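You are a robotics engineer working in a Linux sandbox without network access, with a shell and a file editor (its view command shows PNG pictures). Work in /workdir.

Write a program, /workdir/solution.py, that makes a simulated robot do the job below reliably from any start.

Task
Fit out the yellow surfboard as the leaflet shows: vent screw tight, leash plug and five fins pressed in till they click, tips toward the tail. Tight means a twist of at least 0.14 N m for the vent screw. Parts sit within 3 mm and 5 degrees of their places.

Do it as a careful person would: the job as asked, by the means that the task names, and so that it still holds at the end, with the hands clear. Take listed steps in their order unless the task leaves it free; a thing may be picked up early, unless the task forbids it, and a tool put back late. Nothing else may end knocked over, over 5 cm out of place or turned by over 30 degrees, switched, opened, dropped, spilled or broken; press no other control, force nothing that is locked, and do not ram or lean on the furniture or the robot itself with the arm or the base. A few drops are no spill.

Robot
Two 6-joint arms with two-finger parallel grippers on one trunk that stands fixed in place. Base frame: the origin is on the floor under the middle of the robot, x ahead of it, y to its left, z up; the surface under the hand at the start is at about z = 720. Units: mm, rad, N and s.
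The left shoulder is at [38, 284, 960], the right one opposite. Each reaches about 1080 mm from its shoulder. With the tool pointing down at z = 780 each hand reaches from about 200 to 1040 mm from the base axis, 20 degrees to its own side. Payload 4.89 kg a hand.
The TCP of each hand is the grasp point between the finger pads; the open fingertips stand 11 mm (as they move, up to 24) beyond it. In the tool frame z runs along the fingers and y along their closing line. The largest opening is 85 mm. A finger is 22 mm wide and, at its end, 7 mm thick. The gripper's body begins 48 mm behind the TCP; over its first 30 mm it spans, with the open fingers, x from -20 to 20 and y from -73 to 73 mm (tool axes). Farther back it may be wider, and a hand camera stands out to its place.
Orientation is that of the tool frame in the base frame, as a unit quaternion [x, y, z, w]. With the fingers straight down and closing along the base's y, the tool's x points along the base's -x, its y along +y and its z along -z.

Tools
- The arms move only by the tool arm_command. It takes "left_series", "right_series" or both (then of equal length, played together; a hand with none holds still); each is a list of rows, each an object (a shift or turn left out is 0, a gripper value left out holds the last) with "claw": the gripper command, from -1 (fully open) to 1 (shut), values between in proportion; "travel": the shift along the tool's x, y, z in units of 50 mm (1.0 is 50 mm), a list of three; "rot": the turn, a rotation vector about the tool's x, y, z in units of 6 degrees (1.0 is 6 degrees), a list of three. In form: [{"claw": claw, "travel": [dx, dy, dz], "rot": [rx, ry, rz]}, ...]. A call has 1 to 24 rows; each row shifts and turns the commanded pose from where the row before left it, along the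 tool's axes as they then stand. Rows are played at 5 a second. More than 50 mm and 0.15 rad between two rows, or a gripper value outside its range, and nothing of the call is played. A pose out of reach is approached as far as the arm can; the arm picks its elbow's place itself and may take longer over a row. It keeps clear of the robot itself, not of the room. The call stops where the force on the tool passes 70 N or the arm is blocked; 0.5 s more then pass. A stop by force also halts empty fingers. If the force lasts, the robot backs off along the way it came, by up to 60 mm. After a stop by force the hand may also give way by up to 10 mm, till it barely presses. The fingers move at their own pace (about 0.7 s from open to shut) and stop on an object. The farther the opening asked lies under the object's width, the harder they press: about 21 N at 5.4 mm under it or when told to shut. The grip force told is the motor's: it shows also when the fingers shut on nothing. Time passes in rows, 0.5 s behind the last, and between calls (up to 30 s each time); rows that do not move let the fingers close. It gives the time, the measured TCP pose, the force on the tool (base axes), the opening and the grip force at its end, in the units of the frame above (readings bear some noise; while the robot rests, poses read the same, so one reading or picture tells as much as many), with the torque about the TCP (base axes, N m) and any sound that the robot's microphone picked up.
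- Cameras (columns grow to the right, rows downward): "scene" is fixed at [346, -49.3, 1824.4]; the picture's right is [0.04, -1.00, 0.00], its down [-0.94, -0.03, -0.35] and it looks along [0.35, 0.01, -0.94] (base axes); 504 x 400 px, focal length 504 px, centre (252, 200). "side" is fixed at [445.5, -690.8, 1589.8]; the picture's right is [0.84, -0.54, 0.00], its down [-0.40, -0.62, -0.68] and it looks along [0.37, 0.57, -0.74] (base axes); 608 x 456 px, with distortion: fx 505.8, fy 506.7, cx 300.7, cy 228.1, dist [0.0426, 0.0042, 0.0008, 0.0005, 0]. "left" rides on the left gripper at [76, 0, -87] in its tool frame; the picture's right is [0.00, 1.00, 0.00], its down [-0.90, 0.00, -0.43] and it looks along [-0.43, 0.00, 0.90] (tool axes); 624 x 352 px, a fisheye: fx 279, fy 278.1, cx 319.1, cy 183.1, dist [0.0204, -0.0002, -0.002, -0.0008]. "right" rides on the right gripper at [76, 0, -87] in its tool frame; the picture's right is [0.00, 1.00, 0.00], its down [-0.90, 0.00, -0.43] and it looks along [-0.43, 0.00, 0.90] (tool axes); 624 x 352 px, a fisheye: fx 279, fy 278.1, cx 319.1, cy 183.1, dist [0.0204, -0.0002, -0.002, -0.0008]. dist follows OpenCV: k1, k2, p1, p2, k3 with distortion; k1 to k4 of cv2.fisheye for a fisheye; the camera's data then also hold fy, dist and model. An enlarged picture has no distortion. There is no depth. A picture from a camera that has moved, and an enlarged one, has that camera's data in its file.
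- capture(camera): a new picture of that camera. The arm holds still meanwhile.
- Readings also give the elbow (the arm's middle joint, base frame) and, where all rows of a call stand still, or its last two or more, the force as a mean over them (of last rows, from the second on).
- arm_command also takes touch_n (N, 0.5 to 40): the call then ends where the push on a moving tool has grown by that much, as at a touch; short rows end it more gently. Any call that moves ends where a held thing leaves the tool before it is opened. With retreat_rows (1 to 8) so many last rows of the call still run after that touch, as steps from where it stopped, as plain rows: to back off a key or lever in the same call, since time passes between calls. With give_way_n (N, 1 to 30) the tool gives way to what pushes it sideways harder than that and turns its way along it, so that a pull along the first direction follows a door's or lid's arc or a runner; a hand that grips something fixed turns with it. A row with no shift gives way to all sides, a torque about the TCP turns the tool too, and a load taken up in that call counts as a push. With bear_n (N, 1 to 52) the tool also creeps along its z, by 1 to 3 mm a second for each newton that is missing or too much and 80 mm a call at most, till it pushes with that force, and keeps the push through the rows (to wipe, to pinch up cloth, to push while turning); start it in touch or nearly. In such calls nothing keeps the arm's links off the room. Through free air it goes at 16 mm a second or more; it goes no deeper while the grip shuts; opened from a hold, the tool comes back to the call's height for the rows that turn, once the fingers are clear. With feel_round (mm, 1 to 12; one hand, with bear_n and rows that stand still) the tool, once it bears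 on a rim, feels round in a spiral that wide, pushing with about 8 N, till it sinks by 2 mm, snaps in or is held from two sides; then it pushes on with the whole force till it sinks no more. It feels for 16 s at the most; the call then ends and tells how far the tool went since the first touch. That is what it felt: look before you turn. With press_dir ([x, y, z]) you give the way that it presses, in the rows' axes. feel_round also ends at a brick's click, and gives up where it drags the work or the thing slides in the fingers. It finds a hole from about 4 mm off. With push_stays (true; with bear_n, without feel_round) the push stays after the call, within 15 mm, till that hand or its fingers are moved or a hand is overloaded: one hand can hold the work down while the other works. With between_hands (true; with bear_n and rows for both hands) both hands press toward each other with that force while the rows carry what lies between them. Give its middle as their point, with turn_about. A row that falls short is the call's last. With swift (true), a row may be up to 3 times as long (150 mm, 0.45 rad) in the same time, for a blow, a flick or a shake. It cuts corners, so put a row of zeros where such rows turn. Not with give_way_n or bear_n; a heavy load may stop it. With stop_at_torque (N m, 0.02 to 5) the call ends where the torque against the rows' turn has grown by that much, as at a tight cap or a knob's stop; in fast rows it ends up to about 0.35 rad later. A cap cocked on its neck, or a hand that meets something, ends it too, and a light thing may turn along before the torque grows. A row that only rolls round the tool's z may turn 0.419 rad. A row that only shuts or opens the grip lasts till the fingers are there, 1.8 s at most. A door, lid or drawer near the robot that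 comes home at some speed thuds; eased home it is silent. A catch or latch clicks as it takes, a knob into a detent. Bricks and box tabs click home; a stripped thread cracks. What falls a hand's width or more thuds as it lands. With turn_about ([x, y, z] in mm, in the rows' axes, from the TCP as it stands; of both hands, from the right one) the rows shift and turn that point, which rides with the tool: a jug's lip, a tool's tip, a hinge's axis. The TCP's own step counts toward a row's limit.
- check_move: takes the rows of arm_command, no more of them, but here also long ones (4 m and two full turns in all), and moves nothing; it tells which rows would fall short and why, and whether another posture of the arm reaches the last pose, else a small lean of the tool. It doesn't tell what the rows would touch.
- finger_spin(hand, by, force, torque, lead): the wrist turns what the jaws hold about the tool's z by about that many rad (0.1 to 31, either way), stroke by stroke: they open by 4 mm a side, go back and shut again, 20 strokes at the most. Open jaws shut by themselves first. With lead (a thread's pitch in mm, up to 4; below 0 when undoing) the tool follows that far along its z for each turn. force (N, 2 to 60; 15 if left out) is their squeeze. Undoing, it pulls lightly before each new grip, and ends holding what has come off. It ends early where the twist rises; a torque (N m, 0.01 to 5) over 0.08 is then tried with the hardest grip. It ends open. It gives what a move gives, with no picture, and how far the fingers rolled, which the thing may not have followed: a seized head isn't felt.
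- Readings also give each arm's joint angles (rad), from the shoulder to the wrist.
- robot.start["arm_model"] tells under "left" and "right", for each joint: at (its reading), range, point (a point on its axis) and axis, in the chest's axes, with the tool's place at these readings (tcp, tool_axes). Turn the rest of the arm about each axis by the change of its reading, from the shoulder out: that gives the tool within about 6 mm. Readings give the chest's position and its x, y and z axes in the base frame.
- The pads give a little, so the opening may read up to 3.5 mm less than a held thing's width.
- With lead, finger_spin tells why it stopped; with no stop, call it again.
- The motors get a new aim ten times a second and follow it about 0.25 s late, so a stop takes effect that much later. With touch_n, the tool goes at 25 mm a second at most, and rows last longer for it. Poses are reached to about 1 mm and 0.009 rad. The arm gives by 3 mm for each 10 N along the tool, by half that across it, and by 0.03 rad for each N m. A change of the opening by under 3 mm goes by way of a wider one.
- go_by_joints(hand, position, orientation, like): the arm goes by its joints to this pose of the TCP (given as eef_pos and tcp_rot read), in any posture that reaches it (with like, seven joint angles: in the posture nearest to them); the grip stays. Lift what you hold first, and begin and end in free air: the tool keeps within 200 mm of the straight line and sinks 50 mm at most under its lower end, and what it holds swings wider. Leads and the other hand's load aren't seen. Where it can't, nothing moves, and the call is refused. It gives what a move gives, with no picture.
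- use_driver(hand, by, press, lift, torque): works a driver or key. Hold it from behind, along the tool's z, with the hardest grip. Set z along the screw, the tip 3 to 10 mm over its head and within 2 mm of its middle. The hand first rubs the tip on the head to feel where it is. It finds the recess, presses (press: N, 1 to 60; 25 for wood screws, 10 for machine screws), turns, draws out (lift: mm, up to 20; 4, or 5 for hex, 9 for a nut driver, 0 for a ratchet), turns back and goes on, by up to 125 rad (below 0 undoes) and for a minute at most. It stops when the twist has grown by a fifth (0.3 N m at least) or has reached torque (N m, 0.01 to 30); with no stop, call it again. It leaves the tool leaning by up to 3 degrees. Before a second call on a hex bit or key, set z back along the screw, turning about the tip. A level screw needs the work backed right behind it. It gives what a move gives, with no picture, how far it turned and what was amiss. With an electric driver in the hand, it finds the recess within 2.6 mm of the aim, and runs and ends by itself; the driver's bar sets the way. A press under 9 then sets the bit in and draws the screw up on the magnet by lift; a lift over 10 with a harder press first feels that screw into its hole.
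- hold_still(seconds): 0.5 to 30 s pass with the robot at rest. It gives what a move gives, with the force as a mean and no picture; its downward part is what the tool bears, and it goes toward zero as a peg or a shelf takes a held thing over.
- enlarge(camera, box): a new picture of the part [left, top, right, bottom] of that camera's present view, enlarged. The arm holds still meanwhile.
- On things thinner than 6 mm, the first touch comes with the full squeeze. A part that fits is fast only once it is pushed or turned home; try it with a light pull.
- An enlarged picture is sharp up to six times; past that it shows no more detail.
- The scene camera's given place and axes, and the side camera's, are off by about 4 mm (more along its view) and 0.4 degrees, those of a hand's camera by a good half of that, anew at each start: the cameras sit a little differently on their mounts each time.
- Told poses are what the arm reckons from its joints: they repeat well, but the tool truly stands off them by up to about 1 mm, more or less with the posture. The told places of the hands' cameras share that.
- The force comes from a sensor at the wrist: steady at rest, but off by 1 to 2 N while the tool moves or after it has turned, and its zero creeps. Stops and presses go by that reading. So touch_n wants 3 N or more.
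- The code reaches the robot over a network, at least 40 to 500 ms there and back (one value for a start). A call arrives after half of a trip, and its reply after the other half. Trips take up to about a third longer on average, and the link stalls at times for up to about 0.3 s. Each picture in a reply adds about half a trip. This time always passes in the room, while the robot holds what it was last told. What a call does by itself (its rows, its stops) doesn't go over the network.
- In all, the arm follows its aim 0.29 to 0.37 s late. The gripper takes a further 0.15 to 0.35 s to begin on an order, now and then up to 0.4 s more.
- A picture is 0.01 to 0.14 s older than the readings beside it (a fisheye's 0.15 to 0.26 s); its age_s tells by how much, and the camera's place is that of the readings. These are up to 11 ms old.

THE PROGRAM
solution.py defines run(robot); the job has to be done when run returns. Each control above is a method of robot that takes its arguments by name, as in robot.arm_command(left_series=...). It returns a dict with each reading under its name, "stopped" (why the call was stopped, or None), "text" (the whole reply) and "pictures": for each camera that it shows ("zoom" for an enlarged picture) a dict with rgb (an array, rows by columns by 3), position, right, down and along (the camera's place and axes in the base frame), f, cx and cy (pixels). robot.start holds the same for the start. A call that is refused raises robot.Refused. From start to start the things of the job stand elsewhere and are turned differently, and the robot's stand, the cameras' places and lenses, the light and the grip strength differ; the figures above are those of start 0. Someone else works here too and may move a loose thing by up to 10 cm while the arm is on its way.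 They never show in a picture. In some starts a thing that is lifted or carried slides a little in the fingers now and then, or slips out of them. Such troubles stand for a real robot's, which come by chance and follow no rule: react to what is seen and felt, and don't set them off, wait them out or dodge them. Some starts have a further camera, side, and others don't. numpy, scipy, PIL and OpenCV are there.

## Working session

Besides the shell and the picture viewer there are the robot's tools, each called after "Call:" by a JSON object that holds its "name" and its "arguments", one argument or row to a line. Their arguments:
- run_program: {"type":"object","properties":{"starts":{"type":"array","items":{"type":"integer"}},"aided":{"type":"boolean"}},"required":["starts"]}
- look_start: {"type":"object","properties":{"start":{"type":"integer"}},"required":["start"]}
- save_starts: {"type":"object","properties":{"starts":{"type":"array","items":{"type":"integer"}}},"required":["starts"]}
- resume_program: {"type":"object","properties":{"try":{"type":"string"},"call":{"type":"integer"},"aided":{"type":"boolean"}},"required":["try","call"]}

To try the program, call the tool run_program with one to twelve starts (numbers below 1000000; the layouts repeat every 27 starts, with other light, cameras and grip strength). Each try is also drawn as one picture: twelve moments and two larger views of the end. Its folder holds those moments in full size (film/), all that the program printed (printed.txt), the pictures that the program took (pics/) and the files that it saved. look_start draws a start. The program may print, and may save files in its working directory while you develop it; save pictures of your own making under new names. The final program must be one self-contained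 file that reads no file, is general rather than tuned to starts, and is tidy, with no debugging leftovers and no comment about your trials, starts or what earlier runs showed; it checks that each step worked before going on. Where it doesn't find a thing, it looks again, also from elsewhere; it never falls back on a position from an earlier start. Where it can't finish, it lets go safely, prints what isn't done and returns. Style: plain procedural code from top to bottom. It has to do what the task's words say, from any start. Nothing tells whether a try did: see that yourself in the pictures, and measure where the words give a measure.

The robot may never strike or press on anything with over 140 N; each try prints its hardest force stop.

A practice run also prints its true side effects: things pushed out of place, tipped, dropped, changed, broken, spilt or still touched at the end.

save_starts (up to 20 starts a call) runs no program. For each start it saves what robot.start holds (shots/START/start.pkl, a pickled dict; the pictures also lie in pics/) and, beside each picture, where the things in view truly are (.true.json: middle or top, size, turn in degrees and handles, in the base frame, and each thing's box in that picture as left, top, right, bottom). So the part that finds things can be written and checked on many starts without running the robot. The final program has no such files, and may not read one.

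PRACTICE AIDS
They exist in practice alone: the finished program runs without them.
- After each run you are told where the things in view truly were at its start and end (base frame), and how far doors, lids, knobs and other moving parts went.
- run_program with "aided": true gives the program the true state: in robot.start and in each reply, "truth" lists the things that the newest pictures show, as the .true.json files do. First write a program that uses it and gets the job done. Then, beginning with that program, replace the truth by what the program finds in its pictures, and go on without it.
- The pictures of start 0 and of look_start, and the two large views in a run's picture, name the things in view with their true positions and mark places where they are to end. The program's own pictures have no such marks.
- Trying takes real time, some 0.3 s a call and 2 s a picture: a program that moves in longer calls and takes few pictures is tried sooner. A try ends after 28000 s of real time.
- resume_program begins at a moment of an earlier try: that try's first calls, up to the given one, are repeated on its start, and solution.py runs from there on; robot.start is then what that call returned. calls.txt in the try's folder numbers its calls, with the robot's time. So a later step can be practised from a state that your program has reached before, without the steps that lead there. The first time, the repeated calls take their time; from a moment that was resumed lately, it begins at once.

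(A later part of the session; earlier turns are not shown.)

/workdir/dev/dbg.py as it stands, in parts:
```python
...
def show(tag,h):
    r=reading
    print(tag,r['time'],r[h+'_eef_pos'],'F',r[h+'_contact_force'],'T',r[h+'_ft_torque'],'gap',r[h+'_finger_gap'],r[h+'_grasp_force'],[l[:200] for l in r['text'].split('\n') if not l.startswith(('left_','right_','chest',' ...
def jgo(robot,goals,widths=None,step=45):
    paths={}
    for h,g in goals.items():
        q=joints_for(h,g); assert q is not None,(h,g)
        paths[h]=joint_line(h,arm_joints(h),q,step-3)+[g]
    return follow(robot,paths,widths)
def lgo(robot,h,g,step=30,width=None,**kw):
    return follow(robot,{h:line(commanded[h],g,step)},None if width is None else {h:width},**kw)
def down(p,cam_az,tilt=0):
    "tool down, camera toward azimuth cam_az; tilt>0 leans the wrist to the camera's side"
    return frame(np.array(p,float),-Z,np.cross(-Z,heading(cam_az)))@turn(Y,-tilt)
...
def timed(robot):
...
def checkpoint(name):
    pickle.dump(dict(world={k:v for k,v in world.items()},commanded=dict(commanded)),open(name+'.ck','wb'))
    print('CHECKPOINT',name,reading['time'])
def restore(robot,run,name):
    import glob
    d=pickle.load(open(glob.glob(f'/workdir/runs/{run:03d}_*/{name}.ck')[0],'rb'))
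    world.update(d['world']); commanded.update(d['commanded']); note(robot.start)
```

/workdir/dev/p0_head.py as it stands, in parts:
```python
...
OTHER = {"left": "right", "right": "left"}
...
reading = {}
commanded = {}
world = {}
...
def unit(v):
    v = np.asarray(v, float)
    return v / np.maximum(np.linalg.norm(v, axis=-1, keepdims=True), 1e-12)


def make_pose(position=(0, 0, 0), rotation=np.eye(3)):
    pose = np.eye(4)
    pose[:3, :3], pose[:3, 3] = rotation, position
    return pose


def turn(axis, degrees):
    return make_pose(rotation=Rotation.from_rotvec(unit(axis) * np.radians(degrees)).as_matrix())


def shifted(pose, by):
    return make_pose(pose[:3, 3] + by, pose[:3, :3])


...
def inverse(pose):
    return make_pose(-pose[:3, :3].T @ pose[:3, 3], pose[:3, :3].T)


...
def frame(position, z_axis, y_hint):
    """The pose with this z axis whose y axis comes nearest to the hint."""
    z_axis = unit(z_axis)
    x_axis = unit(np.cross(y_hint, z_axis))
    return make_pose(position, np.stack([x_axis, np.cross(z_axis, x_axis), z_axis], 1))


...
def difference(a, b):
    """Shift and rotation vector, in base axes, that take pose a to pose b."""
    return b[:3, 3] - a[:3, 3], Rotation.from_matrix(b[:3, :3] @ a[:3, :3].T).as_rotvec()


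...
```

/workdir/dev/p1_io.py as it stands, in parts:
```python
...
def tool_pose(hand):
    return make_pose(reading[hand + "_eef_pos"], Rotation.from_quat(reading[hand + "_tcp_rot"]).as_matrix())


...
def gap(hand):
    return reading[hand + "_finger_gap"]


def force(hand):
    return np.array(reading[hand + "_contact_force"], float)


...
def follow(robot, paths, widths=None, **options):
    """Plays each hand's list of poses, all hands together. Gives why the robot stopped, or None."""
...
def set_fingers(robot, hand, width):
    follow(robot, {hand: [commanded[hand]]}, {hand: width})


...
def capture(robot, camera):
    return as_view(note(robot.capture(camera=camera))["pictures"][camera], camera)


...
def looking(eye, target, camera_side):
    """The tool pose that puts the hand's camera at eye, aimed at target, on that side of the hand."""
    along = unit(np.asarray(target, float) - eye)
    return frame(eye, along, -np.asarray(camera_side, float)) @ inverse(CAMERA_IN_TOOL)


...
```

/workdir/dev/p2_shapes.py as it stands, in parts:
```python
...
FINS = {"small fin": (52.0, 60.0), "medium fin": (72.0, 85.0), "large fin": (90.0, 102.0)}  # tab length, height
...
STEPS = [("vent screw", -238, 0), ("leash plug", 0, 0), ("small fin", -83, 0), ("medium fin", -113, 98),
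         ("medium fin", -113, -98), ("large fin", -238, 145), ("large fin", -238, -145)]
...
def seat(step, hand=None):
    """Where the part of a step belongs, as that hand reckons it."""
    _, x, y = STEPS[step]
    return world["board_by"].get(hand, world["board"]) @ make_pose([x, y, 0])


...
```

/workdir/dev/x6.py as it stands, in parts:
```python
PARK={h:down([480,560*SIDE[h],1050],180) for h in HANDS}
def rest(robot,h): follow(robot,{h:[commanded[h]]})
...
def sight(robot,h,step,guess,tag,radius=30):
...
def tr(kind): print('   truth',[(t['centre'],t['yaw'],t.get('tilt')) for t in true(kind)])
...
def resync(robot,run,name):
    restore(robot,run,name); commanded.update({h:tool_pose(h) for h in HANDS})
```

Call:
{"name": "resume_program", "arguments": {
  "try": "014_start18",
  "call": 35,
  "aided": true
}}

```text
start 18: the program ran to its end; ended at 264 s after 25 calls; force stops 0; side effects: none; picture: runs/015_start18/film.png
truly, at the start (base frame, mm): large fin middle [963.0, -157.0, 786.0], turned -110.0 degrees; large fin middle [916.0, -139.0, 786.0], turned -110.0 degrees; medium fin middle [870.0, -121.0, 777.0], turned -110.0 degrees; medium fin middle [823.0, -104.0, 777.0], turned -110.0 degrees; small fin middle [776.0, -85.0, 765.0], turned -110.0 degrees; leash plug middle [590.0, 32.0, 732.0], turned -9.0 degrees; vent screw middle [609.0, -133.0, 732.0], turned 142.0 degrees; fin holder middle [862.0, -140.0, 731.0], turned -110.0 degrees
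truly, at the end (base frame, mm): large fin middle [963.0, -157.0, 786.0], turned -110.0 degrees; large fin middle [916.0, -139.0, 786.0], turned -110.0 degrees; medium fin middle [870.0, -121.0, 777.0], turned -110.0 degrees; medium fin middle [823.0, -104.0, 777.0], turned -110.0 degrees; small fin middle [776.0, -85.0, 765.0], turned -110.0 degrees; leash plug middle [590.0, 32.0, 732.0], turned -9.0 degrees; vent screw middle [780.0, 270.0, 783.0], turned 169.0 degrees; fin holder middle [862.0, -140.0, 731.0], turned -110.0 degrees
grip 77.0 [737.2, 88.1, 819.6] F [0.5, 1.2, -1.1] T [-0.15, 0.04, 0.01] gap 27.7 32.8 []
lifted 78.2 [736.8, 88.0, 839.6] F [0.6, 0.9, -1.7] T [-0.12, 0.06, -0.01] gap 27.7 32.5 []
carried 81.0 [780.7, 269.3, 828.3] F [0.5, 0.3, -1.8] T [-0.04, 0.04, -0.01] gap 27.7 32.4 []
   reg left [-0.26 -0.47] 0.98
   reg right [-0.82 -0.6 ] 1.0
   sight screw off seat [ 0.21 -0.16 20.5 ] [-1.  -0.6  7. ] vs guess [ 0.36 -0.14  0.67] (np.float64(0.8846153846153846), 52)
   truth [([780.0, 269.0, 803.0], 160.0, 1)]
CHECKPOINT screw_hover 92.1
touch 93.8 [780.5, 269.4, 816.9] F [0.0, -0.7, -0.3] T [0.09, 0.03, -0.01] gap 27.7 32.9 ["stopped in row 5 (left hand): the force on the tool changed by as much as was asked; the commanded pose now lies on the row's line, as far along as the tool got"]
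part z [-0.17901142  0.61936844  8.99561714]
   reg left [-0.33 -0.66] 1.0
   reg right [-1.12 -0.68] 1.0
   sight screw3 off seat [-0.19  0.27  8.97] [0.8 0.  3.2] vs guess [-0.01 -0.35 -0.03] (np.float64(0.8235294117647058), 51)
   truth [([780.0, 270.0, 792.0], 159.0, 0)]
CHECKPOINT screw_touch 93.8
spin 160.7 [779.1, 269.5, 813.9] F [0.2, 0.8, -4.9] T [-0.07, -0.07, -0.02] gap 42.1 0.2 ['fingers rolled: 17.802', 'strokes: 7']
   reg left [-0.36 -0.25] 0.75
   reg right [-1.1  -0.58] 0.67
   sight screw40 off seat [-0.06 -0.14  4.24] [  -0.9   -0.7 -118.1] vs guess [ 2.02 -0.3  -1.76] (np.float64(0.8064516129032258), 93)
   truth [([780.0, 270.0, 787.0], -148.0, 0)]
spin 225.5 [779.9, 269.8, 811.4] F [-0.1, -0.3, -4.6] T [0.07, -0.12, -0.02] gap 41.0 0.0 ['fingers rolled: 15.708', 'strokes: 6']
   reg left [0. 0.] 0.0
   reg right [-1.04 -0.33] 0.6
   sight screw41 off seat [0.15 0.12 0.18] [  -0.4    0.6 -111.7] vs guess [ 1.11 -0.16 -3.31] (np.float64(0.8021978021978022), 91)
   truth [([780.0, 270.0, 784.0], 31.0, 0)]
spin 261.6 [780.0, 269.5, 810.9] F [0.2, -0.9, -0.2] T [0.1, 0.03, 0.0] gap 41.0 0.0 ['fingers rolled: 3.526', 'strokes: 4', 'stopped: the twist at the wrist rose to the torque asked for']
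   reg left [0. 0.] 0.0
   reg right [0. 0.] 0.0
   sight screw42 off seat [-0.52  0.72  0.25] [ 0.4 -0.7 13.2] vs guess [-0.34  0.5  -2.76] (np.float64(0.7910447761194029), 67)
   truth [([780.0, 270.0, 783.0], 169.0, 0)]
255.8647768497467 {'arm_command': [12, 32.010733127593994], 'enlarge': [10, 20.009868383407593], 'finger_spin': [3, 202.42566013336182]}
```

```bash
cd /workdir; tail -2 runs/015_start18/calls.txt; cat >> dev/x6.py <<'E'
def brief(tag,h,inhand,S):
    r=reading; print(tag,((tool_pose(h)@inhand)[:3,3]-S[:3,3]).round(1),'F',r.get(h+'_mean force'),r[h+'_contact_force'],'T',r[h+'_ft_torque'],'gap',r[h+'_finger_gap'],[l[:90] for l in r['text'].split('\n') if not l.startswith(('left_','right_','chest','time'))])
E
cat > dev/e7.py <<'E'
def run(robot):
    t0=time.time(); robot=timed(robot); resync(robot,14,'cal')
    h='left'; S=seat(1,h)
    jgo(robot,{'right':PARK['right']})
    G=down([590,32,756],180); jgo(robot,{h:shifted(G,[0,0,100])},{h:50}); lgo(robot,h,G,20); set_fingers(robot,h,0); show('grip',h)
    T=tool_pose(h); lgo(robot,h,shifted(G,[0,0,80]),15); show('lifted',h)
    part=shifted(turn(Z,-9),[T[0,3],T[1,3],733]); inhand=inverse(T)@part
    G=shifted(S,[0,0,20])@inverse(inhand); lgo(robot,h,G,20); show('carried',h)
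    jgo(robot,{OTHER[h]:looking(S[:3,3]+unit([-.5,-.75,.42])*330,S[:3,3],-Z)}); rest(robot,OTHER[h])
    P=sight(robot,h,1,tool_pose(h)@inhand,'plug'); tr('leash plug')
    inhand=inverse(tool_pose(h))@frame(P[:3,3],P[:3,2],S[:3,1]); world['inhand']=inhand
    G=shifted(S,[0,0,16])@inverse(inhand); lgo(robot,h,G,10); checkpoint('plug_hover')
    lgo(robot,h,shifted(commanded[h],[0,0,-16]),1.5,touch_n=5); brief('touch',h,inhand,S)
    for k in range(14):
        follow(robot,{h:[shifted(commanded[h],[0,0,-1.5])]*3}); brief('push',h,inhand,S)
        if force(h)[2]>38: break
    sight(robot,h,1,tool_pose(h)@inhand,'plug3'); tr('leash plug'); checkpoint('plug_touch')
    print(time.time()-t0,robot.T)
E
dev/mk dbg x6 e7
```

```text
59 262.1 s enlarge
60 264.1 s arm_command
798 solution.py
```

Call:
{"name": "resume_program", "arguments": {
  "try": "015_start18",
  "call": 60,
  "aided": true
}}

```text
start 18: the program ran to its end; ended at 312 s after 29 calls; force stops 0; side effects: leash plug is still touched; picture: runs/016_start18/film.png
truly, at the start (base frame, mm): large fin middle [963.0, -157.0, 786.0], turned -110.0 degrees; large fin middle [916.0, -139.0, 786.0], turned -110.0 degrees; medium fin middle [870.0, -121.0, 777.0], turned -110.0 degrees; medium fin middle [823.0, -104.0, 777.0], turned -110.0 degrees; small fin middle [776.0, -85.0, 765.0], turned -110.0 degrees; leash plug middle [590.0, 32.0, 732.0], turned -9.0 degrees; vent screw middle [609.0, -133.0, 732.0], turned 142.0 degrees; fin holder middle [862.0, -140.0, 731.0], turned -110.0 degrees
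truly, at the end (base frame, mm): large fin middle [963.0, -157.0, 786.0], turned -110.0 degrees; large fin middle [916.0, -139.0, 786.0], turned -110.0 degrees; medium fin middle [870.0, -121.0, 777.0], turned -110.0 degrees; medium fin middle [823.0, -104.0, 777.0], turned -110.0 degrees; small fin middle [776.0, -85.0, 765.0], turned -110.0 degrees; leash plug middle [780.0, 32.0, 782.0], turned -90.0 degrees; vent screw middle [780.0, 270.0, 783.0], turned 169.0 degrees; fin holder middle [862.0, -140.0, 731.0], turned -110.0 degrees; leaflet middle [1138.0, -176.0, 853.0], turned -87.0 degrees
gap 31.6 ["left joints allow a turn about the tool's z of: [1.92, -4.014]"]
push [-0.1 -0.3  4.8] F [-2.94, 0.98, 4.76] [-2.9, 0.7, 4.8] T [0.03, 0.16, 0.02] gap 31.6 ["left joints allow a turn about the tool's z of: [1.92, -4.014]"]
push [-0.1 -0.5  4.2] F [-3.68, 1.21, 7.31] [-3.9, 1.1, 7.7] T [0.04, 0.18, 0.0] gap 31.6 ["left joints allow a turn about the tool's z of: [1.92, -4.014]"]
push [-0.1 -0.5  3.8] F [-4.52, 1.91, 9.29] [-4.5, 2.2, 9.6] T [-0.06, 0.2, 0.0] gap 31.6 ["left joints allow a turn about the tool's z of: [1.92, -4.014]"]
push [-0.  -0.6  3.3] F [-4.55, 2.35, 11.29] [-4.5, 2.3, 11.5] T [-0.04, 0.3, 0.01] gap 31.6 ["left joints allow a turn about the tool's z of: [1.92, -4.014]"]
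push [-0.  -0.4  2.7] F [-5.07, 2.62, 13.01] [-5.5, 2.8, 13.0] T [-0.04, 0.25, 0.01] gap 31.6 ["left joints allow a turn about the tool's z of: [1.92, -4.014]"]
push [-0.  -0.4  0.9] F [-4.68, 2.4, 12.33] [-4.8, 2.4, 12.7] T [-0.03, 0.32, 0.01] gap 31.6 ["left joints allow a turn about the tool's z of: [1.92, -4.014]"]
push [-0.  -0.4  0.9] F [-5.26, 2.57, 14.01] [-5.2, 2.6, 13.9] T [-0.04, 0.36, 0.01] gap 31.6 ["left joints allow a turn about the tool's z of: [1.92, -4.014]"]
push [-0.  -0.4  0.9] F [-6.29, 2.92, 17.58] [-6.0, 2.8, 17.8] T [0.04, 0.45, 0.0] gap 31.6 ["left joints allow a turn about the tool's z of: [1.92, -4.014]"]
push [ 0.  -0.5  0.9] F [-6.57, 3.19, 19.63] [-6.4, 3.0, 19.5] T [0.03, 0.48, -0.02] gap 31.6 ["left joints allow a turn about the tool's z of: [1.92, -4.014]"]
push [ 0.  -0.5  0.9] F [-7.3, 3.57, 23.37] [-7.4, 3.6, 23.5] T [0.03, 0.53, -0.01] gap 31.6 ["left joints allow a turn about the tool's z of: [1.92, -4.014]"]
push [ 0.  -0.4  0.8] F [-7.63, 3.89, 25.35] [-7.6, 3.7, 25.4] T [0.05, 0.6, -0.01] gap 31.6 ["left joints allow a turn about the tool's z of: [1.92, -4.014]"]
push [ 0.1 -0.4  0.8] F [-8.05, 4.23, 28.48] [-8.2, 4.3, 28.6] T [0.04, 0.7, 0.0] gap 31.6 ["left joints allow a turn about the tool's z of: [1.92, -4.014]"]
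push [ 0.1 -0.5  0.8] F [-8.47, 4.48, 30.39] [-8.5, 4.4, 30.4] T [0.05, 0.76, 0.0] gap 31.6 ["left joints allow a turn about the tool's z of: [1.92, -4.014]"]
   reg left [-0.67 -0.3 ] 0.83
   reg right [-0.67 -0.36] 1.0
   sight plug3 off seat [ 0.18 -0.45  0.87] [-0.2  0.   4.7] vs guess [0.1  0.02 0.04] (np.float64(0.8653846153846154), 104)
   truth [([780.0, 32.0, 782.0], -90.0, 0)]
CHECKPOINT plug_touch 311.3
63.36662197113037 {'arm_command': [25, 55.99387311935425], 'enlarge': [4, 6.648053884506226]}
```

```bash
cd /workdir; head -12 runs/016_start18/printed.txt | cut -c1-330; grep -c -i "click\|sound" runs/016_start18/printed.txt; tail -3 runs/016_start18/calls.txt
```

```text
grip 277.7 [589.6, 31.6, 755.8] F [0.0, -1.2, 1.4] T [0.16, 0.04, 0.0] gap 31.6 32.4 []
lifted 279.7 [590.0, 31.8, 835.7] F [0.5, -1.0, 0.1] T [0.12, 0.11, -0.01] gap 31.6 32.9 []
carried 282.6 [780.7, 30.4, 825.2] F [-0.4, -0.6, -3.4] T [0.09, -0.12, -0.02] gap 31.6 33.0 []
   reg left [-0.49 -0.32] 1.0
   reg right [-0.75 -0.47] 1.0
   sight plug off seat [ 0.89 -1.84 20.41] [-0.   1.4  1.9] vs guess [ 0.99 -1.19  0.21] (np.float64(0.9428571428571428), 105)
   truth [([781.0, 30.0, 802.0], -90.0, 1)]
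CHECKPOINT plug_hover 289.2
touch [-0.1 -0.2  4.8] F [-0.11, -0.23, -3.88] [0.6, 0.8, -0.2] T [-0.11, 0.13, 0.01] gap 31.6 ["left joints allow a turn about the tool's z of: [1.92, -4.014]", 'stopped in row 10 (left hand): the force on the tool changed by as much as was asked; the ']
push [-0.1 -0.2  4.8] F [0.12, 1.03, 2.05] [0.5, 1.1, 2.4] T [-0.15, 0.13, 0.0] gap 31.6 ["left joints allow a turn about the tool's z of: [1.92, -4.014]"]
push [-0.1 -0.3  4.8] F [-2.94, 0.98, 4.76] [-2.9, 0.7, 4.8] T [0.03, 0.16, 0.02] gap 31.6 ["left joints allow a turn about the tool's z of: [1.92, -4.014]"]
push [-0.1 -0.5  4.2] F [-3.68, 1.21, 7.31] [-3.9, 1.1, 7.7] T [0.04, 0.18, 0.0] gap 31.6 ["left joints allow a turn about the tool's z of: [1.92, -4.014]"]
0
87 311.3 s arm_command
88 311.5 s enlarge
89 311.8 s enlarge
```

```bash
cd /workdir; sed -i "s/if not l.startswith(('left_','right_','chest','time'))\])/if not l.startswith(('left_','right_','chest','time','left joints','right joints'))])/" dev/x6.py; cat >> dev/x6.py <<'E'
def fin_test(robot,h,step,mid,yaw,tipz,az_flip=0,tilt=0,dx=0):
    kind=STEPS[step][0]; S=seat(step,h); tab,height=FINS[kind]
    part=shifted(turn(Z,yaw),[mid[0],mid[1],742])@make_pose([-0.054*(tab+11),0,0])
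    grip=make_pose([dx,0,tipz+10])@turn(Y,tilt)@turn(Z,az_flip)@turn(X,180)@make_pose([0,0,-14])
    G=part@grip
    jgo(robot,{OTHER[h]:PARK[OTHER[h]]})
    jgo(robot,{h:shifted(G,[0,0,130])},{h:20}); lgo(robot,h,G,20); set_fingers(robot,h,0); show('grip',h)
    inhand=inverse(tool_pose(h))@part
    lgo(robot,h,shifted(G,[0,0,25]),8); show('out',h); lgo(robot,h,shifted(G,[0,0,110]),20); show('lifted',h)
    G=shifted(S,[0,0,22])@inverse(inhand); lgo(robot,h,shifted(G,[0,0,50]),25);  lgo(robot,h,G,20); show('carried',h)
    jgo(robot,{OTHER[h]:looking(S[:3,3]+unit([-.8,-.5,.42])*330,S[:3,3],-Z)}); rest(robot,OTHER[h])
    P=sight(robot,h,step,tool_pose(h)@inhand,f'fin{step}',60); tr(kind)
    inhand=inverse(tool_pose(h))@P; world['inhand']=inhand
    G=shifted(S,[0,0,17])@inverse(inhand); lgo(robot,h,G,10); checkpoint(f'fin{step}_hover')
    lgo(robot,h,shifted(commanded[h],[0,0,-17]),1.5,touch_n=5); brief('touch',h,inhand,S)
    for k in range(14):
        follow(robot,{h:[shifted(commanded[h],[0,0,-2])]*3}); brief('push',h,inhand,S)
        if force(h)[2]>30: break
    sight(robot,h,step,tool_pose(h)@inhand,f'fin{step}b',60); tr(kind)
    pull(robot,h,inhand,S)
def pull(robot,h,inhand,S):
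    G=tool_pose(h); lgo(robot,h,G,5); brief('relax',h,inhand,S)
    for k in range(3):
        follow(robot,{h:[shifted(commanded[h],[0,0,2])]*3}); brief('pull',h,inhand,S)
    lgo(robot,h,G,5); set_fingers(robot,h,gap(h)+16); brief('open',h,inhand,S); lgo(robot,h,shifted(G,[0,0,100]),20)
E
cat > dev/e7.py <<'E'
def run(robot):
    t0=time.time(); robot=timed(robot); restore(robot,16,'plug_touch')
    h='left'; S=seat(1,h); print(list(robot.start))
    pull(robot,h,world['inhand'],S); tr('leash plug')
    fin_test(robot,h,2,(776,-85),-110,22,180)
    print(time.time()-t0,robot.T)
E
dev/mk dbg x6 e7
```

```text
811 solution.py
```

Call:
{"name": "resume_program", "arguments": {
  "try": "016_start18",
  "call": 89,
  "aided": true
}}

```text
start 18: the program ran to its end; ended at 372 s after 39 calls; force stops 0; side effects: none; picture: runs/017_start18/film.png
truly, at the start (base frame, mm): large fin middle [963.0, -157.0, 786.0], turned -110.0 degrees; large fin middle [916.0, -139.0, 786.0], turned -110.0 degrees; medium fin middle [870.0, -121.0, 777.0], turned -110.0 degrees; medium fin middle [823.0, -104.0, 777.0], turned -110.0 degrees; small fin middle [776.0, -85.0, 765.0], turned -110.0 degrees; leash plug middle [590.0, 32.0, 732.0], turned -9.0 degrees; vent screw middle [609.0, -133.0, 732.0], turned 142.0 degrees; fin holder middle [862.0, -140.0, 731.0], turned -110.0 degrees
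truly, at the end (base frame, mm): large fin middle [963.0, -157.0, 786.0], turned -110.0 degrees; large fin middle [916.0, -139.0, 786.0], turned -110.0 degrees; medium fin middle [870.0, -121.0, 777.0], turned -110.0 degrees; medium fin middle [823.0, -104.0, 777.0], turned -110.0 degrees; small fin middle [780.0, 117.0, 813.0], turned -90.0 degrees; leash plug middle [780.0, 32.0, 784.0], turned -90.0 degrees; vent screw middle [780.0, 270.0, 783.0], turned 169.0 degrees; fin holder middle [862.0, -140.0, 731.0], turned -110.0 degrees
, 32.0, 784.0], -90.0, 0)]
grip 332.3 [778.2, -81.5, 788.3] F [0.1, 0.7, -1.4] T [-0.09, -0.03, 0.01] gap 5.9 32.0 []
out 333.9 [778.2, -81.5, 812.8] F [0.0, 0.9, -2.0] T [-0.11, -0.01, -0.01] gap 5.9 31.8 []
lifted 335.7 [778.4, -81.7, 898.6] F [0.2, 1.2, -2.4] T [-0.15, 0.0, -0.02] gap 5.9 31.8 []
carried 339.5 [783.0, 114.3, 850.0] F [0.5, 0.3, -0.9] T [-0.03, 0.08, 0.0] gap 5.9 31.5 []
   reg left [-0.05 -0.31] 1.0
   reg right [-0.4  -0.33] 0.99
   sight fin2 off seat [ 2.17 -1.05 21.86] [-0.3  2.  -0.7] vs guess [ 0.76 -0.64  0.35] (np.float64(0.8113207547169812), 212)
   truth [([783.0, 111.0, 827.0], -90.0, 1)]
CHECKPOINT fin2_hover 347.2
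touch [ 1.3 -0.2 13.9] F [0.56, 0.26, -1.23] [0.2, 0.7, 0.5] T [-0.12, -0.01, 0.0] gap 5.9 ['stopped in row 6 (left hand): the force on the tool changed by as much as was asked; the c']
push [ 1.3 -0.2 13.9] F [-0.43, 1.17, 3.84] [-0.5, 1.2, 4.0] T [-0.11, 0.06, 0.01] gap 5.9 []
push [ 1.4 -0.3 13.9] F [-1.29, 1.4, 7.7] [-1.3, 1.3, 7.6] T [-0.08, 0.07, 0.01] gap 5.9 []
push [ 1.6 -0.3 13.8] F [-1.85, 1.24, 11.31] [-1.9, 1.4, 11.6] T [-0.04, 0.11, 0.0] gap 5.9 []
push [ 1.7 -0.5 13.8] F [-1.34, 1.69, 14.68] [-1.1, 1.6, 14.9] T [-0.05, 0.1, 0.0] gap 5.9 []
push [ 1.9 -0.5 13.8] F [-1.76, 1.92, 18.44] [-1.9, 1.7, 18.7] T [-0.01, 0.08, 0.0] gap 5.9 []
push [ 2.1 -0.6 13.7] F [-2.6, 2.4, 22.15] [-2.0, 2.3, 22.7] T [-0.04, 0.19, 0.0] gap 5.9 []
push [ 2.6 -0.7 14.1] F [-3.15, 2.74, 25.43] [-3.2, 2.3, 25.5] T [-0.01, 0.08, 0.01] gap 5.9 []
push [ 3.3 -0.7 14. ] F [-2.87, 1.17, 29.1] [-2.2, 1.1, 28.8] T [-0.06, 0.09, 0.0] gap 5.9 []
push [ 3.5 -0.8 14. ] F [-2.96, 1.96, 32.53] [-2.5, 2.1, 32.6] T [0.07, 0.15, -0.01] gap 5.9 []
   reg left [-0.27 -0.28] 1.0
   reg right [-0.49 -0.41] 0.98
   sight fin2b off seat [ 3.38 -1.22 13.19] [-0.7 -0.2  0.1] vs guess [-0.08 -0.41 -0.82] (np.float64(0.8703703703703703), 216)
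   truth [([783.0, 110.0, 819.0], -90.0, 1)]
relax [ 2.9 -0.7 14.2] F [-2.96, 1.96, 32.53] [0.7, 0.1, 0.4] T [-0.02, 0.04, 0.0] gap 5.9 []
pull [ 2.8 -0.7 16.2] F [0.06, 0.64, -0.41] [0.3, 0.4, -0.5] T [-0.07, 0.06, -0.01] gap 5.9 []
pull [ 2.8 -0.6 18.1] F [0.31, 0.95, -0.39] [0.2, 0.8, -0.4] T [-0.12, 0.03, -0.02] gap 5.9 []
pull [ 2.8 -0.6 19.9] F [-0.34, 0.89, -0.63] [-0.3, 0.7, -0.6] T [-0.11, -0.04, -0.01] gap 5.9 []
open [ 2.7 -0.6 14.3] F [-0.06, 0.88, 0.06] [-0.1, 0.7, -0.1] T [-0.11, -0.01, -0.02] gap 21.8 []
102.11924743652344 {'arm_command': [35, 93.08024525642395], 'enlarge': [4, 8.065349340438843]}
```

```bash
cd /workdir; head -20 runs/017_start18/printed.txt | cut -c1-400
```

```text
['stopped', 'text', 'time', 'left_eef_pos', 'left_tcp_rot', 'left_contact_force', 'left_ft_torque', 'left_finger_gap', 'left_grasp_force', 'left_joint angles', 'left_elbow', 'right_eef_pos', 'right_tcp_rot', 'right_contact_force', 'right_ft_torque', 'right_finger_gap', 'right_grasp_force', 'right_joint angles', 'right_elbow', 'chest position', 'chest axes', '8.34 times; it has an f, cx and cy of i
relax [ 0.  -0.2  0.8] F None [-2.8, 1.1, 1.3] T [-0.02, 0.09, 0.02] gap 31.6 []
pull [ 0.  -0.2  0.8] F [-2.9, 0.47, -3.02] [-3.1, 0.3, -3.5] T [0.01, 0.03, -0.01] gap 31.6 []
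pull [ 0.  -0.2  0.8] F [-2.96, -0.03, -8.26] [-3.1, 0.1, -8.2] T [-0.04, 0.04, 0.01] gap 31.6 []
pull [ 0.1 -0.5  2.4] F [-2.56, -0.1, -10.54] [-2.7, -0.4, -10.6] T [0.02, 0.1, -0.01] gap 31.6 []
open [ 0.1 -0.5  2.5] F [-0.18, 0.27, -0.85] [-0.1, 0.2, -0.5] T [-0.01, -0.01, -0.01] gap 47.6 []
   truth [([780.0, 32.0, 784.0], -90.0, 0)]
grip 332.3 [778.2, -81.5, 788.3] F [0.1, 0.7, -1.4] T [-0.09, -0.03, 0.01] gap 5.9 32.0 []
out 333.9 [778.2, -81.5, 812.8] F [0.0, 0.9, -2.0] T [-0.11, -0.01, -0.01] gap 5.9 31.8 []
lifted 335.7 [778.4, -81.7, 898.6] F [0.2, 1.2, -2.4] T [-0.15, 0.0, -0.02] gap 5.9 31.8 []
carried 339.5 [783.0, 114.3, 850.0] F [0.5, 0.3, -0.9] T [-0.03, 0.08, 0.0] gap 5.9 31.5 []
   reg left [-0.05 -0.31] 1.0
   reg right [-0.4  -0.33] 0.99
   sight fin2 off seat [ 2.17 -1.05 21.86] [-0.3  2.  -0.7] vs guess [ 0.76 -0.64  0.35] (np.float64(0.8113207547169812), 212)
   truth [([783.0, 111.0, 827.0], -90.0, 1)]
CHECKPOINT fin2_hover 347.2
touch [ 1.3 -0.2 13.9] F [0.56, 0.26, -1.23] [0.2, 0.7, 0.5] T [-0.12, -0.01, 0.0] gap 5.9 ['stopped in row 6 (left hand): the force on the tool changed by as much as was asked; the c']
push [ 1.3 -0.2 13.9] F [-0.43, 1.17, 3.84] [-0.5, 1.2, 4.0] T [-0.11, 0.06, 0.01] gap 5.9 []
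push [ 1.4 -0.3 13.9] F [-1.29, 1.4, 7.7] [-1.3, 1.3, 7.6] T [-0.08, 0.07, 0.01] gap 5.9 []
push [ 1.6 -0.3 13.8] F [-1.85, 1.24, 11.31] [-1.9, 1.4, 11.6] T [-0.04, 0.11, 0.0] gap 5.9 []
```

```bash
cd /workdir; grep -n "347.2" runs/017_start18/calls.txt; cat > dev/e7.py <<'E'
def run(robot):
    t0=time.time(); robot=timed(robot); restore(robot,17,'fin2_hover')
    h='left'; S=seat(2,h); inhand=world['inhand']
    print('bias',difference(commanded[h],tool_pose(h)))
    lgo(robot,h,shifted(commanded[h],[0.7,1.5,0]),1.5)
    lgo(robot,h,shifted(commanded[h],[0,0,-17]),1.5,touch_n=4); brief('touch',h,inhand,S)
    follow(robot,{h:[commanded[h]]*10},bear_n=22,feel_round=4); brief('feel',h,inhand,S); print([l for l in reading['text'].split('\n') if not l.startswith(('left_','right_','chest'))])
    for k in range(14):
        follow(robot,{h:[shifted(commanded[h],[0,0,-2])]*3}); brief('push',h,inhand,S)
        if force(h)[2]>42: break
    sight(robot,h,2,tool_pose(h)@inhand,f'finb',60); tr('small fin')
    pull(robot,h,inhand,S); tr('small fin')
    jgo(robot,{'right':PARK['right']})
    S=seat(1,h); G=down(S[:3,3]+[0,0,12+24],-90); inhand=inverse(G)@S
    lgo(robot,h,shifted(G,[0,0,100]),width=12); lgo(robot,h,shifted(G,[0,0,6]))
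    lgo(robot,h,shifted(commanded[h],[0,0,-7]),1.5,touch_n=4); brief('touch',h,inhand,S)
    for k in range(14):
        follow(robot,{h:[shifted(commanded[h],[0,0,-3])]*3}); brief('push',h,inhand,S)
        if force(h)[2]>52: break
    lgo(robot,h,shifted(G,[0,0,100])); capture(robot,'scene'); tr('leash plug')
    print(time.time()-t0,robot.T)
E
dev/mk dbg x6 e7
```

```text
109:109 347.2 s arm_command
826 solution.py
```

Call:
{"name": "resume_program", "arguments": {
  "try": "017_start18",
  "call": 109,
  "aided": true
}}

```text
start 18: the program ran to its end; ended at 425 s after 43 calls; force stops 0; side effects: none; picture: runs/018_start18/film.png
truly, at the start (base frame, mm): large fin middle [963.0, -157.0, 786.0], turned -110.0 degrees; large fin middle [916.0, -139.0, 786.0], turned -110.0 degrees; medium fin middle [870.0, -121.0, 777.0], turned -110.0 degrees; medium fin middle [823.0, -104.0, 777.0], turned -110.0 degrees; small fin middle [776.0, -85.0, 765.0], turned -110.0 degrees; leash plug middle [590.0, 32.0, 732.0], turned -9.0 degrees; vent screw middle [609.0, -133.0, 732.0], turned 142.0 degrees; fin holder middle [862.0, -140.0, 731.0], turned -110.0 degrees
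truly, at the end (base frame, mm): large fin middle [963.0, -157.0, 786.0], turned -110.0 degrees; large fin middle [916.0, -139.0, 786.0], turned -110.0 degrees; medium fin middle [870.0, -121.0, 777.0], turned -110.0 degrees; medium fin middle [823.0, -104.0, 777.0], turned -110.0 degrees; small fin middle [780.0, 112.0, 805.0], turned -89.0 degrees; leash plug middle [780.0, 32.0, 780.0], turned -90.0 degrees; vent screw middle [780.0, 270.0, 783.0], turned 169.0 degrees; fin holder middle [862.0, -140.0, 731.0], turned -110.0 degrees; leaflet middle [1138.0, -176.0, 853.0], turned -87.0 degrees
4, 0.18, -0.01] gap 5.9 []
push [-0.5 -1.2 -0.2] F [-13.53, 0.35, 36.55] [-13.6, 0.3, 36.6] T [0.25, 0.2, 0.0] gap 5.9 []
push [-0.4 -1.1 -0.3] F [-11.55, 0.17, 39.81] [-11.8, 0.2, 39.7] T [0.3, 0.18, -0.01] gap 5.9 []
push [-0.5 -1.  -0.3] F [-15.05, 1.34, 44.12] [-15.2, 1.4, 44.3] T [0.26, 0.3, 0.01] gap 5.9 []
   reg left [-0.13 -0.25] 1.0
   reg right [-0.47 -0.25] 0.99
   sight finb off seat [ 0.17  0.78 -0.83] [-0.8  1.9  0.9] vs guess [ 0.68  1.83 -0.58] (np.float64(0.6177777777777778), 225)
   truth [([780.0, 112.0, 805.0], -89.0, 0)]
relax [-0.8 -1.2 -0.3] F [-15.05, 1.34, 44.12] [-4.1, -2.4, 0.6] T [-0.03, -0.08, -0.02] gap 5.9 []
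pull [-0.8 -1.2 -0.3] F [-2.9, -2.44, -2.77] [-2.8, -2.2, -3.1] T [-0.14, -0.08, -0.04] gap 5.9 []
pull [-0.9 -1.2 -0.2] F [-1.68, -2.59, -6.31] [-1.2, -2.9, -6.8] T [-0.16, -0.01, -0.05] gap 5.9 []
pull [-0.8 -1.3 -0.2] F [-0.71, -3.11, -8.55] [-0.6, -3.2, -8.4] T [-0.16, -0.01, -0.07] gap 5.9 []
open [-0.8 -1.3 -0.3] F [0.42, -0.04, 0.35] [0.5, 0.4, 0.2] T [-0.06, 0.06, 0.01] gap 21.8 []
   truth [([780.0, 112.0, 805.0], -89.0, 0)]
touch [0.6 0.8 2.4] F [0.42, -0.04, 0.35] [-0.1, -0.4, 1.0] T [0.05, 0.01, 0.01] gap 12.1 ['stopped in row 5 (left hand): the force on the tool changed by as much as was asked; the c']
push [0.7 0.8 2.3] F [-1.0, 0.66, 5.73] [-0.7, 0.6, 6.4] T [0.01, 0.11, 0.0] gap 12.1 []
push [0.8 0.8 1.5] F [-2.37, 1.49, 9.94] [-2.4, 1.5, 10.1] T [-0.02, 0.1, 0.0] gap 12.1 []
push [ 0.7  0.7 -1. ] F [-2.55, 0.82, 9.75] [-2.7, 0.6, 9.7] T [0.13, 0.1, 0.0] gap 12.1 ['heard: snap']
push [ 0.7  0.7 -1.2] F [-3.61, 1.3, 14.31] [-3.5, 1.2, 14.3] T [0.16, 0.23, 0.01] gap 12.5 []
push [ 0.8  0.7 -1.2] F [-4.91, 1.96, 19.86] [-5.1, 1.8, 20.1] T [0.19, 0.21, 0.02] gap 12.5 []
push [ 0.9  0.7 -1.3] F [-6.28, 2.75, 25.48] [-6.1, 2.9, 25.7] T [0.14, 0.32, 0.02] gap 12.9 []
push [ 1.   0.7 -1.4] F [-7.66, 3.39, 30.84] [-7.6, 3.4, 30.9] T [0.17, 0.36, 0.0] gap 13.3 []
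push [ 1.2  0.7 -1.4] F [-8.92, 3.94, 36.43] [-8.8, 4.2, 36.7] T [0.15, 0.44, 0.01] gap 13.7 []
push [ 1.2  0.9 -1.9] F [-10.21, 4.69, 42.19] [-10.1, 4.7, 42.3] T [0.2, 0.49, -0.01] gap 14.0 []
push [ 1.2  0.9 -2. ] F [-9.51, 5.2, 47.27] [-9.6, 5.2, 47.5] T [0.21, 0.52, -0.01] gap 14.0 []
push [ 1.1  0.9 -2. ] F [-11.98, 6.0, 53.42] [-12.2, 6.0, 53.6] T [0.24, 0.58, 0.0] gap 13.7 []
   truth [([780.0, 32.0, 780.0], -90.0, 0)]
122.10977053642273 {'arm_command': [40, 116.4958803653717], 'enlarge': [2, 4.149585247039795], 'capture': [1, 1.0220255851745605]}
```

```bash
cd /workdir; head -22 runs/018_start18/printed.txt | cut -c1-500
```

```text
bias (array([ 1.24961744, -0.22039081,  2.98021808]), array([-0.00335727,  0.00162392, -0.00159158]))
touch [ 1.9  0.7 19.8] F None [0.5, 0.1, 0.3] T [-0.04, 0.05, 0.0] gap 5.5 ['stopped in row 4 (left hand): the force on the tool changed by as much as was asked; the c']
feel [-1.  -1.1  4.8] F [-1.54, -1.6, 7.66] [-2.4, -1.0, 1.1] T [-0.01, -0.1, -0.04] gap 5.5 ['the left tool went since the first touch: [-1.3, -2.5, -14.7]', 'heard: snap', 'stopped in row 10 (left hand): it sank and bears again, or is held from two sides; the com']
['time: 363.0', "left joints allow a turn about the tool's z of: [1.745, -4.363]", 'the left tool went since the first touch: [-1.3, -2.5, -14.7]', 'heard: snap', 'stopped in row 10 (left hand): it sank and bears again, or is held from two sides; the commanded pose is now the measured one']
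push [-1.  -1.1  4.8] F [-4.86, -0.08, 5.04] [-4.7, 0.1, 4.9] T [0.04, 0.06, -0.06] gap 5.5 []
push [-1.  -1.1  4.8] F [-5.77, 0.23, 8.87] [-5.9, 0.0, 9.0] T [0.09, 0.1, -0.07] gap 5.5 []
push [-0.9 -1.2  4.8] F [-6.36, -1.73, 12.82] [-6.5, -1.7, 12.9] T [0.03, 0.13, -0.06] gap 5.5 []
push [-0.8 -1.1  4.8] F [-7.76, -1.53, 16.6] [-7.8, -1.8, 16.8] T [0.09, 0.13, -0.06] gap 5.5 []
push [-0.9 -1.2  4.8] F [-8.99, -1.21, 20.46] [-9.1, -1.3, 20.7] T [0.09, 0.11, -0.05] gap 5.5 []
push [-0.9 -1.2  4.8] F [-10.12, -0.87, 24.24] [-9.9, -0.8, 24.1] T [0.09, 0.19, -0.06] gap 5.5 []
push [-0.8 -1.2  4.8] F [-11.32, -0.76, 28.12] [-11.5, -0.9, 28.2] T [0.18, 0.12, -0.06] gap 5.5 []
push [-0.8 -1.2  4.7] F [-12.29, -0.29, 31.82] [-12.2, -0.5, 31.4] T [0.19, 0.2, -0.06] gap 5.5 []
push [-0.7 -1.1  4.7] F [-13.38, 0.22, 35.39] [-13.6, 0.2, 35.6] T [0.18, 0.17, -0.05] gap 5.5 []
push [-0.8 -1.1  4.7] F [-14.2, 0.73, 39.29] [-14.3, 0.8, 39.4] T [0.14, 0.24, -0.04] gap 5.5 []
push [-0.5 -1.2 -0.2] F [-12.13, -0.21, 33.29] [-12.2, -0.2, 33.0] T [0.24, 0.18, -0.01] gap 5.9 []
push [-0.5 -1.2 -0.2] F [-13.53, 0.35, 36.55] [-13.6, 0.3, 36.6] T [0.25, 0.2, 0.0] gap 5.9 []
push [-0.4 -1.1 -0.3] F [-11.55, 0.17, 39.81] [-11.8, 0.2, 39.7] T [0.3, 0.18, -0.01] gap 5.9 []
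push [-0.5 -1.  -0.3] F [-15.05, 1.34, 44.12] [-15.2, 1.4, 44.3] T [0.26, 0.3, 0.01] gap 5.9 []
   reg left [-0.13 -0.25] 1.0
   reg right [-0.47 -0.25] 0.99
   sight finb off seat [ 0.17  0.78 -0.83] [-0.8  1.9  0.9] vs guess [ 0.68  1.83 -0.58] (np.float64(0.6177777777777778), 225)
   truth [([780.0, 112.0, 805.0], -89.0, 0)]
```

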